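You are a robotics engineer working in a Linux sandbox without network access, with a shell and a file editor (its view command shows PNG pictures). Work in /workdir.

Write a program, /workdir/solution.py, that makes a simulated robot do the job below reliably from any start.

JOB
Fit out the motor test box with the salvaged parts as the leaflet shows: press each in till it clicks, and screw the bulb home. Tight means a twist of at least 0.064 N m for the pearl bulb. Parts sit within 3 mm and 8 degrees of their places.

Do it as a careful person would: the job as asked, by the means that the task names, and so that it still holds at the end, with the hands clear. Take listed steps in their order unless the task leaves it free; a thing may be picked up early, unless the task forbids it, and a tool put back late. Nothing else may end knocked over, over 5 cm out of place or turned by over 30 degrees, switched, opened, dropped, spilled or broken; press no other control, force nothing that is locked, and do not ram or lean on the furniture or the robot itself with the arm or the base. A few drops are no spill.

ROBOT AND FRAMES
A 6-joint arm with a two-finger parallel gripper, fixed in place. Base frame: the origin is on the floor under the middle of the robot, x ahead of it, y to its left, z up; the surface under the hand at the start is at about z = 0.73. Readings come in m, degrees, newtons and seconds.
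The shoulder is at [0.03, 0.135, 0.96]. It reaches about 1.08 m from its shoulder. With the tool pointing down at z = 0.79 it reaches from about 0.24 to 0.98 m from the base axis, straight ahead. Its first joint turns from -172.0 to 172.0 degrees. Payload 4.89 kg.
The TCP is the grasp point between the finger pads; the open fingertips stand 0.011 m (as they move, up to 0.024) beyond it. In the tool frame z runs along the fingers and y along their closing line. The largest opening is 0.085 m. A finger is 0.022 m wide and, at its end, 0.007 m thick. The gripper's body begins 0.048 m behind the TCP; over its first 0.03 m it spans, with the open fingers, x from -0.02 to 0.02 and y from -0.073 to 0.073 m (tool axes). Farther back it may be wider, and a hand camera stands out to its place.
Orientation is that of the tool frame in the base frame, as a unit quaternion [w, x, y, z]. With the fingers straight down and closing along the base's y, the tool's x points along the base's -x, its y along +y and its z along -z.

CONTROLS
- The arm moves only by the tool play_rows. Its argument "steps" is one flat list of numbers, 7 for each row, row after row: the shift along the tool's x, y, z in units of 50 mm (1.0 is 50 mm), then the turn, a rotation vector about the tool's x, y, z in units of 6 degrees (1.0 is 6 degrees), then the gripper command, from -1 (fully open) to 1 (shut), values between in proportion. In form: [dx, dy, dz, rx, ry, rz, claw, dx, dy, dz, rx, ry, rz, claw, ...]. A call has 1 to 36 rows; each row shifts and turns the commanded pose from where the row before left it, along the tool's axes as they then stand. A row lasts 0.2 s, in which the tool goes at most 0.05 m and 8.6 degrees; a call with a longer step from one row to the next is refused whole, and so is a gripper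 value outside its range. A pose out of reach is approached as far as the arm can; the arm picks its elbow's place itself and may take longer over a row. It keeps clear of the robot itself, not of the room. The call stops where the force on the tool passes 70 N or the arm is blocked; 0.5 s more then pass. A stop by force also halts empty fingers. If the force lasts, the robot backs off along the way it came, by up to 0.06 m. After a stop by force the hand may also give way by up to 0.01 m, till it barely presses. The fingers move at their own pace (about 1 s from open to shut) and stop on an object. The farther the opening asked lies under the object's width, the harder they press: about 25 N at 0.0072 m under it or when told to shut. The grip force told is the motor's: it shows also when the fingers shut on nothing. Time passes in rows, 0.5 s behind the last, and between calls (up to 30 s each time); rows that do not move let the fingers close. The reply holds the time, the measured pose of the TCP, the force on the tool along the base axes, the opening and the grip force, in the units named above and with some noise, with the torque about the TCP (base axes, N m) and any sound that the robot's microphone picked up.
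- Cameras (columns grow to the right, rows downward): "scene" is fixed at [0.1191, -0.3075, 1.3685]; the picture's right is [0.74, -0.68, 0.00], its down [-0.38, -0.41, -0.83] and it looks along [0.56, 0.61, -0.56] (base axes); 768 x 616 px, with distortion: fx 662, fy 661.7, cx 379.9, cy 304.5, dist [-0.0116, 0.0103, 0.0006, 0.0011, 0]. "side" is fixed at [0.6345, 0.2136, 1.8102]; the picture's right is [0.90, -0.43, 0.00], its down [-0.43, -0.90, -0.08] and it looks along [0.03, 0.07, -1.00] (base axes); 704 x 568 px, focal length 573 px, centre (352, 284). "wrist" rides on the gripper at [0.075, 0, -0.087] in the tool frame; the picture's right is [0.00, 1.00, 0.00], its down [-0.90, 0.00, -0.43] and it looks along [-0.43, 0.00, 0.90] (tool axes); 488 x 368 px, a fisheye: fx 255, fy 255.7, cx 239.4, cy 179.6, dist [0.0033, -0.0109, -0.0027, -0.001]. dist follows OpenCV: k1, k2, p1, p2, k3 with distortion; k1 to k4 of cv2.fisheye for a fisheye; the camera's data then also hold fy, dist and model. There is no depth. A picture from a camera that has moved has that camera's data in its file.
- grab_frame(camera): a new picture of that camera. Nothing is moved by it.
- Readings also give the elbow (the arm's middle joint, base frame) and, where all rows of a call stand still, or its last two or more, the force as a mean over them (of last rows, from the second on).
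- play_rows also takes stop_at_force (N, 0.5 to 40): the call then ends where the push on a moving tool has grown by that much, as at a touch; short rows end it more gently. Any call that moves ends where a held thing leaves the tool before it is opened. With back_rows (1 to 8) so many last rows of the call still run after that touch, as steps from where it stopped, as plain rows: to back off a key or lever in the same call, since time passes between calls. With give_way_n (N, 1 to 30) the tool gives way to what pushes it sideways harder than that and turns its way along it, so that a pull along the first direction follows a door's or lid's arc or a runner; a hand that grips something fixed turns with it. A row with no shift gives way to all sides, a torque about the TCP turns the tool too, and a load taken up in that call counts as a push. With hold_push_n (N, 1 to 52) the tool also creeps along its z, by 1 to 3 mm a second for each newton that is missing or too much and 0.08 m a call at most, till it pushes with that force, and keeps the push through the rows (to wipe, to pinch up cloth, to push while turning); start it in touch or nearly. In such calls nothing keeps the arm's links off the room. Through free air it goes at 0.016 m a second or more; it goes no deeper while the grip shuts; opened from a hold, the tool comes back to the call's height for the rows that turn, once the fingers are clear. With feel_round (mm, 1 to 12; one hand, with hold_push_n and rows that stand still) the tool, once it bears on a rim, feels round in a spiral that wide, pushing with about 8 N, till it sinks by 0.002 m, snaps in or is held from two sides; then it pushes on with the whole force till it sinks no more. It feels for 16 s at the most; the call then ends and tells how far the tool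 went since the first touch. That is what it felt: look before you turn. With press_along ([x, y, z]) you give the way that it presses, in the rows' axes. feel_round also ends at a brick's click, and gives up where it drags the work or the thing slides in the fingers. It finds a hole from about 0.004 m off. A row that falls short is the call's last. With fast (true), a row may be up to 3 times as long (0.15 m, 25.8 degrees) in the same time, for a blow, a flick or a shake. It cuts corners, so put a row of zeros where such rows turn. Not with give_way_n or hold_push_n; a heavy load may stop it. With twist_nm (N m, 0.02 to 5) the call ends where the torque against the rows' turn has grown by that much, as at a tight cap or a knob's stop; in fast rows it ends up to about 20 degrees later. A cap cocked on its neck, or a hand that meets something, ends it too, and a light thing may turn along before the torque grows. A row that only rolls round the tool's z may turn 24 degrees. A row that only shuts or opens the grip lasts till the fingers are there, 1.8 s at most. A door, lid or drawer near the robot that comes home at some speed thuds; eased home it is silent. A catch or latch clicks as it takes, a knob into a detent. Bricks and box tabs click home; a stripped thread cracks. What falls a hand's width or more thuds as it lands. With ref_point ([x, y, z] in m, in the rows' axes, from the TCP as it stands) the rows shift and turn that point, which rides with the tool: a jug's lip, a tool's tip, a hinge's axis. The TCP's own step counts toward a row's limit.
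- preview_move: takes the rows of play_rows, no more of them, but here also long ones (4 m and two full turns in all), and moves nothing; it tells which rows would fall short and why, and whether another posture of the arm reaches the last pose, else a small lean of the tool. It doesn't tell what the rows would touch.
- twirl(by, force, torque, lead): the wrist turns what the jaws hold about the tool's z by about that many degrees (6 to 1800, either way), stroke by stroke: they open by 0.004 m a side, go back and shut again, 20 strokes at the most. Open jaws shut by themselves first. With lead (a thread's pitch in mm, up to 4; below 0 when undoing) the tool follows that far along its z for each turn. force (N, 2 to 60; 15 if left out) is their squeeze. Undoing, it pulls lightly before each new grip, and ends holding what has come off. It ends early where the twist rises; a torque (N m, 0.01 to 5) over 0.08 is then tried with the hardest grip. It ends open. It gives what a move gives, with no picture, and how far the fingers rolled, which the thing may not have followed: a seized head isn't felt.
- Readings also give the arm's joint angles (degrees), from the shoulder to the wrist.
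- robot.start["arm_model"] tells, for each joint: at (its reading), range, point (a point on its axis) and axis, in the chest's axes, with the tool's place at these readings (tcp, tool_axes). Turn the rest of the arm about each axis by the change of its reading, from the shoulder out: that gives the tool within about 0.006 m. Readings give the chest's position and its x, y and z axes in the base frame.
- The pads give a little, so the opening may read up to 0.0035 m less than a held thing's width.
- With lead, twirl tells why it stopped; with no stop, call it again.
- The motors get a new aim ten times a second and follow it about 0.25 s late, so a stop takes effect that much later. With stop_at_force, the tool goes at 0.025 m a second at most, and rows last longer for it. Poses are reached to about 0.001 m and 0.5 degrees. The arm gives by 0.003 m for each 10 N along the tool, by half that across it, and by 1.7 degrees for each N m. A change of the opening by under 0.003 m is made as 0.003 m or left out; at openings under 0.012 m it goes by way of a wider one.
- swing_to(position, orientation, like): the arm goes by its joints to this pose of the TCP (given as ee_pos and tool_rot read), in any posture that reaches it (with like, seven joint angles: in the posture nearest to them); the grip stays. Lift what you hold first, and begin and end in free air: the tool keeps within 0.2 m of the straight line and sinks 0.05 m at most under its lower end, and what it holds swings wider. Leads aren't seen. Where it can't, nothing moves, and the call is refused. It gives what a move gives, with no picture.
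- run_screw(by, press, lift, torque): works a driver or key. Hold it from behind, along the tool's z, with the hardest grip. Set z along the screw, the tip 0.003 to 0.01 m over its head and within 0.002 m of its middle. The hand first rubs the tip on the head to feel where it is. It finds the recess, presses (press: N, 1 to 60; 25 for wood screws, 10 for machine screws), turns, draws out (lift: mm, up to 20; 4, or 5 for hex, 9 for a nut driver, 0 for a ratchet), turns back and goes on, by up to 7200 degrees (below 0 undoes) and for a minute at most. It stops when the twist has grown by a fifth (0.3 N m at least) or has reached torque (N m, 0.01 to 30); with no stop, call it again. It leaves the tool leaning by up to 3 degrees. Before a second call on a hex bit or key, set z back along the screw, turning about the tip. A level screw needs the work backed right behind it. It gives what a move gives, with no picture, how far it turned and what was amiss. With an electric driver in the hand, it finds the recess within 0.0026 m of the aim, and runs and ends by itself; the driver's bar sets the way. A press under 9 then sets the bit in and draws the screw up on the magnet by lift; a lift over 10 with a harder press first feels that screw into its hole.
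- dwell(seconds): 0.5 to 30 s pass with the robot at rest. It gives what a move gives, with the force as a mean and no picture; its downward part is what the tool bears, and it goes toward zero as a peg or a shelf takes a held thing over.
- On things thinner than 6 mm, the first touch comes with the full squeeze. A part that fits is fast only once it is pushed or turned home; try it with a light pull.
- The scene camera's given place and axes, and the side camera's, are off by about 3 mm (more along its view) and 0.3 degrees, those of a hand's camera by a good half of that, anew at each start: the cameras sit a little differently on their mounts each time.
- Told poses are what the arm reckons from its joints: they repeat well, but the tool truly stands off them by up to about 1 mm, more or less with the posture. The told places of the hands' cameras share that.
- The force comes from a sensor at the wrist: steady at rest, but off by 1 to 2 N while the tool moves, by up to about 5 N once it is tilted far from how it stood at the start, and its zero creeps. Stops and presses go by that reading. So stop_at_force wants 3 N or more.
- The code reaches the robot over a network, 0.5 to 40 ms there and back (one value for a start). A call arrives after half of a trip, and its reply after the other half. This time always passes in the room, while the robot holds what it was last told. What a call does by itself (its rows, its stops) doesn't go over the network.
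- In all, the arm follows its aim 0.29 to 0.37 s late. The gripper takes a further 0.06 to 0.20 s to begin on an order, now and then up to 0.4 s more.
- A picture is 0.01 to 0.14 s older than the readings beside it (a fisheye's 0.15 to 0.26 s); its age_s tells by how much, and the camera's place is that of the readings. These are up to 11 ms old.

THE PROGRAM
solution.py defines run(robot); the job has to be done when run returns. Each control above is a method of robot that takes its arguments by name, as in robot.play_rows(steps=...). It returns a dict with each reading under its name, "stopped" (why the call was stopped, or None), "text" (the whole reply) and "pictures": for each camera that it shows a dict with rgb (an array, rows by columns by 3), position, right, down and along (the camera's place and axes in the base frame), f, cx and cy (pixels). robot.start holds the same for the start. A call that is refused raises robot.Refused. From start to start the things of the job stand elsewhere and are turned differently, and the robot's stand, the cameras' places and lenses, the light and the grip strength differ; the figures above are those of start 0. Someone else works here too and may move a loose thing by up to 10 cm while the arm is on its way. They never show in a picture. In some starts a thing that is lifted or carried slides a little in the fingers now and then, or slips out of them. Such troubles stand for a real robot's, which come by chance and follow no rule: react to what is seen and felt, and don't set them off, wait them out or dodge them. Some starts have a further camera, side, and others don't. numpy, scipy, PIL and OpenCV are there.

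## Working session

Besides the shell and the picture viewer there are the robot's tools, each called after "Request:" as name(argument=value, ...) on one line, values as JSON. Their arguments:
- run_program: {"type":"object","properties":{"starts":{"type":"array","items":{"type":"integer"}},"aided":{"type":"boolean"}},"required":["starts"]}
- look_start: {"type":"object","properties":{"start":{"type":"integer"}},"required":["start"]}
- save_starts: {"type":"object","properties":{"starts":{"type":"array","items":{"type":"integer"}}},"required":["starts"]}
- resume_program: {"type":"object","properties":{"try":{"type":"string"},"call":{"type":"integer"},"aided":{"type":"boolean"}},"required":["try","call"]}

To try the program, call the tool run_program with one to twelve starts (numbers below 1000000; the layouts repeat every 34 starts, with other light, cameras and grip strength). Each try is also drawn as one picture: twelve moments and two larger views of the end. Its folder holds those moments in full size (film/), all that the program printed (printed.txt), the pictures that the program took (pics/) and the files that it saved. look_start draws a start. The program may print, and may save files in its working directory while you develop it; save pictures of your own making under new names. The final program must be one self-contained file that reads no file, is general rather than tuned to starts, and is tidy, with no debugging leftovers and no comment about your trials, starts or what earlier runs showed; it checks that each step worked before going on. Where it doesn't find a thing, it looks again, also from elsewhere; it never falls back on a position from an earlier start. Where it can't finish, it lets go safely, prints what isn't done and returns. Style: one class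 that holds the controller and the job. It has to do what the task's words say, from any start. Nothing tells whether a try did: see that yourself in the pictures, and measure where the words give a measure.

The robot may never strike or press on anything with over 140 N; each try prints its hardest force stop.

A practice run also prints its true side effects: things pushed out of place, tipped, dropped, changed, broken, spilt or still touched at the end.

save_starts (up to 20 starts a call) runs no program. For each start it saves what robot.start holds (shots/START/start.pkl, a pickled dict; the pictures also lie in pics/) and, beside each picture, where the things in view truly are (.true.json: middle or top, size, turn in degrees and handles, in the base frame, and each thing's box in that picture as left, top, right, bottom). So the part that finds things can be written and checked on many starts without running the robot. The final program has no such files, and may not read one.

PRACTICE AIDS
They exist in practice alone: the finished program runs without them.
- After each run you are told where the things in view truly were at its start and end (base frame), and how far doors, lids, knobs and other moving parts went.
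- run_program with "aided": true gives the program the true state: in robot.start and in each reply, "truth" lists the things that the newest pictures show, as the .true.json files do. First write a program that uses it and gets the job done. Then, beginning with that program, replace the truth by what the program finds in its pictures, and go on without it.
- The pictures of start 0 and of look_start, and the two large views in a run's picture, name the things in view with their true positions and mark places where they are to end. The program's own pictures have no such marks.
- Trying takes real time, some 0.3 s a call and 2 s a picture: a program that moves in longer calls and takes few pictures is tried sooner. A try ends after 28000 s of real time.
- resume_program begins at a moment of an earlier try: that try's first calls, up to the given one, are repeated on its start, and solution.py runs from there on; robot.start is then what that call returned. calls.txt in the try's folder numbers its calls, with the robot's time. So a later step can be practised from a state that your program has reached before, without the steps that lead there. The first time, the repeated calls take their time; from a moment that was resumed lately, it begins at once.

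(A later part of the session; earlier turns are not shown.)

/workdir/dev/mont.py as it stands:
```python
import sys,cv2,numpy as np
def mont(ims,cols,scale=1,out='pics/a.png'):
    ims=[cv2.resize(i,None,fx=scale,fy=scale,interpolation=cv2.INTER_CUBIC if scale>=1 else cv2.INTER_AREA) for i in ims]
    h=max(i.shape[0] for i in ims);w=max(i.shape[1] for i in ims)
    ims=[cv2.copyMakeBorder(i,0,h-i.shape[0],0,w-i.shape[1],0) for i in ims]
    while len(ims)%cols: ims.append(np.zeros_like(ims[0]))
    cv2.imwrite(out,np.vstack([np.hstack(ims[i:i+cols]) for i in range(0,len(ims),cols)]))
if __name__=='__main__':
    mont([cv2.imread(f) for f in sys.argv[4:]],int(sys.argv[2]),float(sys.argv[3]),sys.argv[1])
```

Request:
run_program(starts=[4,2,3], aided=true)

```text
start 4: the program ran to its end; ended at 118 s after 62 calls; force stops 0; side effects: none; picture: runs/007_start4/film.png
truly, at the start (base frame, m): porcelain fuse middle [0.61, 0.155, 0.764], turned -90.0 degrees; porcelain fuse middle [0.615, 0.729, 0.75], turned 66.0 degrees; porcelain fuse middle [0.783, 0.128, 0.74], turned 13.0 degrees; black relay middle [0.61, 0.585, 0.764], turned -90.0 degrees; blue relay middle [0.686, 0.031, 0.749], turned -22.0 degrees; grey capacitor middle [0.769, 0.69, 0.764], turned 107.0 degrees; yellow capacitor middle [0.7, 0.155, 0.772], turned 0.0 degrees; green pilot light middle [0.477, 0.412, 0.765], turned 100.0 degrees; red jumper link middle [0.69, 0.625, 0.748], turned 0.0 degrees; red jumper link middle [0.445, 0.255, 0.748], turned -131.0 degrees; pearl bulb middle [0.663, 0.576, 0.778], turned 87.0 degrees; motor test box middle [0.62, 0.37, 0.773], turned -90.0 degrees
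truly, at the end (base frame, m): porcelain fuse middle [0.401, 0.046, 0.74], turned 91.0 degrees; porcelain fuse middle [0.615, 0.729, 0.75], turned 66.0 degrees; porcelain fuse middle [0.783, 0.128, 0.74], turned 13.0 degrees; black relay middle [0.61, 0.585, 0.764], turned -90.0 degrees; blue relay middle [0.686, 0.031, 0.749], turned -22.0 degrees; grey capacitor middle [0.769, 0.69, 0.764], turned 107.0 degrees; yellow capacitor middle [0.7, 0.155, 0.772], turned 0.0 degrees; green pilot light middle [0.682, 0.248, 0.802], turned 90.0 degrees; red jumper link middle [0.69, 0.625, 0.748], turned 0.0 degrees; red jumper link middle [0.439, 0.239, 0.736], turned -91.0 degrees; pearl bulb middle [0.663, 0.576, 0.778], turned 87.0 degrees; motor test box middle [0.62, 0.37, 0.773], turned -90.0 degrees; fittings board middle [0.61, 0.37, 0.745], turned -90.0 degrees; leaflet middle [0.878, 0.381, 0.863], turned -91.0 degrees
4, 0.046], 'yaw': 100.0, 'tilt': 0, 'foot_top_z': [0.742, 0.788]}
{'stopped': None, 'time': 97.1, 'ee_pos': [0.4788, 0.4018, 0.7796], 'ft_force': [-1.8, -1.8, 0.8], 'mean force': [-1.86, -1.75, 0.97], 'ft_torque': [0.14, -0.22, -0.16], 'opening': 0.0241, 'grip_force': 30.0}
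([0.477, 0.412, 0.765], 100.0, 0)
STOP stopped in row 6: the force on the tool changed by as much as was asked; the commanded pose now lies on the row's line, as far along as the tool got
stood ([0.478, 0.411, 0.765], 100.0, 2)
([0.683, 0.247, 0.816], 90.0, 1)
{'stopped': 'stopped in row 10: it sank and bears again, or is held from two sides;', 'time': 115.4, 'ee_pos': [0.6823, 0.2368, 0.8159], 'ft_force': [-2.8, -1.9, 2.6], 'mean force': [-2.85, -1.11, 10.07], 'ft_torque': [0.22, -0.17, -0.15], 'opening': 0.0241, 'grip_force': 30.8, 'the tool went since the first touch': [0.0002, -0.0002, -0.0112], 'heard': 'snap'} [  0.3  -0.2 -12.2]
([0.682, 0.248, 0.802], 90.0, 1)
Thu Dec 24 01:46:52 2026 119.20552635192871

start 2: the program ran to its end; ended at 181 s after 61 calls; force stops 0; side effects: none; picture: runs/007_start2/film.png
truly, at the start (base frame, m): porcelain fuse middle [0.649, -0.18, 0.752], turned 127.0 degrees; porcelain fuse middle [0.457, 0.159, 0.75], turned -173.0 degrees; porcelain fuse middle [0.572, -0.263, 0.75], turned -89.0 degrees; black relay middle [0.651, 0.272, 0.756], turned -86.0 degrees; blue relay middle [0.769, -0.265, 0.749], turned -9.0 degrees; grey capacitor middle [0.769, 0.392, 0.764], turned 131.0 degrees; yellow capacitor middle [0.752, -0.135, 0.77], turned 55.0 degrees; green pilot light middle [0.485, 0.28, 0.765], turned 57.0 degrees; red jumper link middle [0.805, 0.369, 0.736], turned -109.0 degrees; red jumper link middle [0.436, -0.127, 0.748], turned 24.0 degrees; pearl bulb middle [0.7, 0.285, 0.778], turned -90.0 degrees; motor test box middle [0.62, 0.07, 0.773], turned -90.0 degrees; fittings board middle [0.61, 0.07, 0.745], turned -90.0 degrees; leaflet middle [0.88, 0.07, 0.863], turned -90.0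 degrees
truly, at the end (base frame, m): porcelain fuse middle [0.649, -0.181, 0.752], turned 127.0 degrees; porcelain fuse middle [0.457, 0.159, 0.75], turned -173.0 degrees; porcelain fuse middle [0.572, -0.263, 0.75], turned -89.0 degrees; black relay middle [0.651, 0.272, 0.756], turned -86.0 degrees; blue relay middle [0.615, -0.052, 0.798], turned -90.0 degrees; grey capacitor middle [0.769, 0.392, 0.764], turned 131.0 degrees; yellow capacitor middle [0.762, 0.079, 0.754], turned -100.0 degrees; green pilot light middle [0.485, 0.28, 0.765], turned 57.0 degrees; red jumper link middle [0.805, 0.369, 0.736], turned -109.0 degrees; red jumper link middle [0.436, -0.127, 0.748], turned 24.0 degrees; pearl bulb middle [0.7, 0.285, 0.778], turned -90.0 degrees; motor test box middle [0.62, 0.07, 0.773], turned -90.0 degrees; fittings board middle [0.61, 0.07, 0.745], turned -90.0 degrees; leaflet middle [0.88, 0.07, 0.863], turned -90.0 degrees
.34], 'ft_torque': [0.02, 0.23, -0.02], 'opening': 0.026, 'grip_force': 36.7, 'the tool went since the first touch': [0.0017, 0.0027, -0.0007]} [ 2.   2.8 -2.4] ([0.681, 0.018, 0.819], 107.0, 11)
8 {'stopped': 'stopped in row 10: it sank and bears again, or is held from two sides;', 'time': 157.1, 'ee_pos': [0.6801, 0.0131, 0.8428], 'ft_force': [1.0, -0.2, 1.2], 'mean force': [0.1, 0.12, 7.35], 'ft_torque': [0.02, 0.02, 0.0], 'opening': 0.026, 'grip_force': 36.2, 'the tool went since the first touch': [-0.0021, -0.0015, -0.0098]} [ -1.9  -1.9 -12.2] ([0.673, 0.012, 0.811], 101.0, 28)
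0 {'stopped': None, 'time': 178.3, 'ee_pos': [0.6812, 0.0119, 0.842], 'ft_force': [3.4, -0.6, 7.5], 'mean force': [-0.22, -0.08, 7.0], 'ft_torque': [-0.01, 0.01, 0.0], 'opening': 0.026, 'grip_force': 36.8, 'the tool went since the first touch': [0.0006, -0.003, -0.0007]} [ -0.8  -3.1 -13. ] ([0.673, 0.012, 0.811], 93.0, 34)
([0.763, 0.079, 0.754], -99.0, 81)
Thu Dec 24 01:48:40 2026 227.65702533721924

start 3: the program ran to its end; ended at 108 s after 18 calls; force stops 0; side effects: none; picture: runs/007_start3/film.png
truly, at the start (base frame, m): porcelain fuse middle [0.562, 0.094, 0.752], turned 170.0 degrees; porcelain fuse middle [0.435, 0.502, 0.74], turned 3.0 degrees; porcelain fuse middle [0.766, 0.087, 0.748], turned -168.0 degrees; black relay middle [0.61, 0.535, 0.764], turned -90.0 degrees; blue relay middle [0.645, 0.041, 0.761], turned 119.0 degrees; grey capacitor middle [0.539, 0.57, 0.759], turned 90.0 degrees; yellow capacitor middle [0.7, 0.105, 0.772], turned 0.0 degrees; green pilot light middle [0.413, 0.355, 0.742], turned -67.0 degrees; red jumper link middle [0.656, 0.621, 0.748], turned 135.0 degrees; red jumper link middle [0.455, 0.116, 0.748], turned 92.0 degrees; pearl bulb middle [0.7, 0.535, 0.778], turned -90.0 degrees; motor test box middle [0.62, 0.32, 0.773], turned -90.0 degrees; fittings board middle [0.61, 0.32, 0.745], turned -90.0 degrees
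truly, at the end (base frame, m): porcelain fuse middle [0.562, 0.094, 0.752], turned 170.0 degrees; porcelain fuse middle [0.435, 0.502, 0.74], turned 3.0 degrees; porcelain fuse middle [0.767, 0.087, 0.748], turned -168.0 degrees; black relay middle [0.61, 0.535, 0.764], turned -90.0 degrees; blue relay middle [0.645, 0.041, 0.761], turned 119.0 degrees; grey capacitor middle [0.539, 0.57, 0.759], turned 90.0 degrees; yellow capacitor middle [0.7, 0.105, 0.772], turned 0.0 degrees; green pilot light middle [0.413, 0.355, 0.742], turned -67.0 degrees; red jumper link middle [0.656, 0.621, 0.748], turned 135.0 degrees; red jumper link middle [0.455, 0.116, 0.748], turned 92.0 degrees; pearl bulb middle [0.682, 0.425, 0.82], turned -159.0 degrees; motor test box middle [0.62, 0.32, 0.773], turned -90.0 degrees; fittings board middle [0.61, 0.32, 0.745], turned -90.0 degrees; leaflet middle [0.878, 0.291, 0.863], turned -88.0 degrees
: 0.1, 'fingers rolled': 691.0, 'strokes': 7} [ -0.4   0.  -18.7] ([0.682, 0.425, 0.82], -147.0, 0)
0.075 time: 92.3 {'stopped': 'the twist at the wrist rose to the torque asked for'} {'stopped': 'the twist at the wrist rose to the torque asked for', 'time': 92.3, 'ee_pos': [0.6812, 0.425, 0.8498], 'ft_force': [-0.1, -0.5, -0.6], 'mean force': [0.0, -0.5, -0.46], 'ft_torque': [0.05, 0.0, 0.0], 'opening': 0.0644, 'grip_force': 0.0, 'fingers rolled': 0.0, 'strokes': 2} [ -0.8   0.  -18.2] ([0.682, 0.425, 0.82], -150.0, 0)
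0.12 time: 105.9 {'stopped': 'the twist at the wrist rose to the torque asked for'} {'stopped': 'the twist at the wrist rose to the torque asked for', 'time': 105.9, 'ee_pos': [0.681, 0.4251, 0.8503], 'ft_force': [0.0, -1.2, 0.1], 'mean force': [0.16, -1.05, 0.01], 'ft_torque': [0.17, 0.0, 0.01], 'opening': 0.0647, 'grip_force': 0.0, 'fingers rolled': 1.0, 'strokes': 2} [ -1.    0.1 -17.7] ([0.682, 0.425, 0.82], -159.0, 0)
Thu Dec 24 01:46:36 2026 105.2980465888977
```

```bash
cd /workdir; for s in 4 2 3; do grep -v "^STOP" runs/007_start$s/printed.txt | sed -e "s/'size': \[[^]]*\], //; s/'ee_pos': \[[^]]*\], //; s/'ft_force': \[[^]]*\], //; s/stopped in row 10: it sank and bears again, or is held from two sides;/sank/; s/the tool went since the first touch/went/; s/  */ /g" | grep -v '^ *$'; done; python3 dev/mont.py pics/a.png 4 1 $(ls runs/007_start4/pics/*wrist.png | tail -n +2)
```

```text
Thu Dec 24 01:44:53 2026
==== {'name': 'red jumper link', 'centre': [0.445, 0.255, 0.748], 'yaw': -131.0, 'tilt': 0, 'foot_top_z': [0.73, 0.766]}
{'stopped': None, 'time': 7.9, 'mean force': [-2.03, -1.79, 0.97], 'ft_torque': [0.2, -0.27, -0.27], 'opening': 0.032, 'grip_force': 29.9}
([0.444, 0.255, 0.748], -131.0, 0)
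stood ([0.439, 0.239, 0.736], -91.0, 90)
([0.439, 0.239, 0.736], -91.0, 90)
{'stopped': None, 'time': 38.5, 'mean force': [-1.81, -1.47, 7.49], 'ft_torque': [0.17, -0.02, -0.12], 'opening': 0.0, 'grip_force': 19.9, 'went': [-0.0011, 0.0033, -0.0001]} [ -0.8 2.7 -14.5]
([0.439, 0.239, 0.736], -91.0, 90)
==== {'name': 'porcelain fuse', 'centre': [0.61, 0.155, 0.764], 'yaw': -90.0, 'tilt': 0, 'foot_top_z': [0.744, 0.785]}
{'stopped': None, 'time': 51.3, 'mean force': [1.1, 1.83, 2.44], 'ft_torque': [-0.27, 0.06, -0.07], 'opening': 0.036, 'grip_force': 29.8}
([0.61, 0.155, 0.765], -90.0, 0)
stood ([0.401, 0.046, 0.74], 91.0, 98)
([0.783, 0.128, 0.74], 13.0, 98)
{'stopped': None, 'time': 85.2, 'mean force': [0.1, 0.23, 6.07], 'ft_torque': [-0.41, 0.1, -0.13], 'opening': 0.0, 'grip_force': 20.2, 'went': [-0.0015, 0.0019, 0.0]} [ -0.7 2.1 -21.5]
([0.783, 0.128, 0.74], 13.0, 98)
==== {'name': 'green pilot light', 'centre': [0.477, 0.412, 0.765], 'yaw': 100.0, 'tilt': 0, 'foot_top_z': [0.742, 0.788]}
{'stopped': None, 'time': 97.1, 'mean force': [-1.86, -1.75, 0.97], 'ft_torque': [0.14, -0.22, -0.16], 'opening': 0.0241, 'grip_force': 30.0}
([0.477, 0.412, 0.765], 100.0, 0)
stood ([0.478, 0.411, 0.765], 100.0, 2)
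([0.683, 0.247, 0.816], 90.0, 1)
{'stopped': 'sank', 'time': 115.4, 'mean force': [-2.85, -1.11, 10.07], 'ft_torque': [0.22, -0.17, -0.15], 'opening': 0.0241, 'grip_force': 30.8, 'went': [0.0002, -0.0002, -0.0112], 'heard': 'snap'} [ 0.3 -0.2 -12.2]
([0.682, 0.248, 0.802], 90.0, 1)
Thu Dec 24 01:46:52 2026 119.20552635192871
Thu Dec 24 01:44:52 2026
==== {'name': 'blue relay', 'centre': [0.769, -0.265, 0.749], 'yaw': -9.0, 'tilt': 0, 'foot_top_z': [0.73, 0.768]}
180 {'stopped': None, 'time': 39.9, 'mean force': [-0.65, 0.61, 7.45], 'ft_torque': [-0.08, 0.03, 0.0], 'opening': 0.0227, 'grip_force': 36.9, 'went': [0.0033, -0.0028, -0.0001]} [ 2.7 -2.6 0.1] ([0.619, -0.055, 0.81], 89.0, 1)
90 {'stopped': 'sank', 'time': 62.0, 'mean force': [-0.55, 0.09, 7.91], 'ft_torque': [0.07, 0.07, 0.0], 'opening': 0.0227, 'grip_force': 37.0, 'went': [-0.0008, -0.0029, -0.0001]} [-0.6 -2.5 -0.2] ([0.615, -0.055, 0.81], 1.0, 0)
12 {'stopped': 'sank', 'time': 83.8, 'mean force': [-0.34, 0.99, 7.77], 'ft_torque': [0.0, -0.02, -0.02], 'opening': 0.0227, 'grip_force': 36.7, 'went': [0.0012, 0.0023, -0.0006]} [ 1.2 2.1 -0.8] ([0.615, -0.051, 0.809], -81.0, 3)
0 {'stopped': 'sank', 'time': 91.2, 'mean force': [0.19, -0.51, 9.23], 'ft_torque': [0.03, -0.06, 0.0], 'opening': 0.0227, 'grip_force': 36.7, 'went': [0.0003, 0.0, -0.0087], 'heard': 'snap'} [ 0.5 -0.1 -12.3] ([0.615, -0.052, 0.798], -90.0, 0)
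([0.615, -0.052, 0.798], -90.0, 0)
==== {'name': 'yellow capacitor', 'centre': [0.752, -0.135, 0.77], 'yaw': 55.0, 'tilt': 0, 'foot_top_z': [0.742, 0.798]}
25 {'stopped': 'sank', 'time': 115.1, 'mean force': [-0.44, 0.25, 8.02], 'ft_torque': [-0.07, -0.01, 0.0], 'opening': 0.026, 'grip_force': 36.6, 'went': [0.0032, -0.0028, -0.0011]} [ 3.3 -2.7 -1.5] ([0.684, 0.014, 0.819], 116.0, 4)
15 {'stopped': None, 'time': 135.6, 'mean force': [0.44, -0.08, 7.34], 'ft_torque': [0.02, 0.23, -0.02], 'opening': 0.026, 'grip_force': 36.7, 'went': [0.0017, 0.0027, -0.0007]} [ 2. 2.8 -2.4] ([0.681, 0.018, 0.819], 107.0, 11)
8 {'stopped': 'sank', 'time': 157.1, 'mean force': [0.1, 0.12, 7.35], 'ft_torque': [0.02, 0.02, 0.0], 'opening': 0.026, 'grip_force': 36.2, 'went': [-0.0021, -0.0015, -0.0098]} [ -1.9 -1.9 -12.2] ([0.673, 0.012, 0.811], 101.0, 28)
0 {'stopped': None, 'time': 178.3, 'mean force': [-0.22, -0.08, 7.0], 'ft_torque': [-0.01, 0.01, 0.0], 'opening': 0.026, 'grip_force': 36.8, 'went': [0.0006, -0.003, -0.0007]} [ -0.8 -3.1 -13. ] ([0.673, 0.012, 0.811], 93.0, 34)
([0.763, 0.079, 0.754], -99.0, 81)
Thu Dec 24 01:48:40 2026 227.65702533721924
Thu Dec 24 01:44:51 2026
==== {'name': 'pearl bulb', 'centre': [0.7, 0.535, 0.778], 'yaw': -90.0, 'tilt': 0, 'foot_top_z': [0.742, 0.813]}
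{'stopped': None, 'time': 7.9, 'mean force': [-0.35, -0.34, 0.29], 'ft_torque': [-0.04, -0.04, 0.01], 'opening': 0.0439, 'grip_force': 10.5}
([0.682, 0.424, 0.843], -160.0, 1)
{'stopped': 'stopped in row 10: the force on the tool changed by as much as was ask', 'time': 15.9, 'ft_torque': [0.06, -0.06, 0.02], 'opening': 0.0439, 'grip_force': 10.4} [ -0.1 0.1 -13.7] ([0.682, 0.425, 0.827], -160.0, 0)
0.075 time: 78.9 {'stopped': 'the twist at the wrist rose to the torque asked for'} {'stopped': 'the twist at the wrist rose to the torque asked for', 'time': 78.9, 'mean force': [0.71, -0.27, 0.73], 'ft_torque': [0.03, 0.11, 0.0], 'opening': 0.0636, 'grip_force': 0.1, 'fingers rolled': 691.0, 'strokes': 7} [ -0.4 0. -18.7] ([0.682, 0.425, 0.82], -147.0, 0)
0.075 time: 92.3 {'stopped': 'the twist at the wrist rose to the torque asked for'} {'stopped': 'the twist at the wrist rose to the torque asked for', 'time': 92.3, 'mean force': [0.0, -0.5, -0.46], 'ft_torque': [0.05, 0.0, 0.0], 'opening': 0.0644, 'grip_force': 0.0, 'fingers rolled': 0.0, 'strokes': 2} [ -0.8 0. -18.2] ([0.682, 0.425, 0.82], -150.0, 0)
0.12 time: 105.9 {'stopped': 'the twist at the wrist rose to the torque asked for'} {'stopped': 'the twist at the wrist rose to the torque asked for', 'time': 105.9, 'mean force': [0.16, -1.05, 0.01], 'ft_torque': [0.17, 0.0, 0.01], 'opening': 0.0647, 'grip_force': 0.0, 'fingers rolled': 1.0, 'strokes': 2} [ -1. 0.1 -17.7] ([0.682, 0.425, 0.82], -159.0, 0)
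Thu Dec 24 01:46:36 2026 105.2980465888977
```

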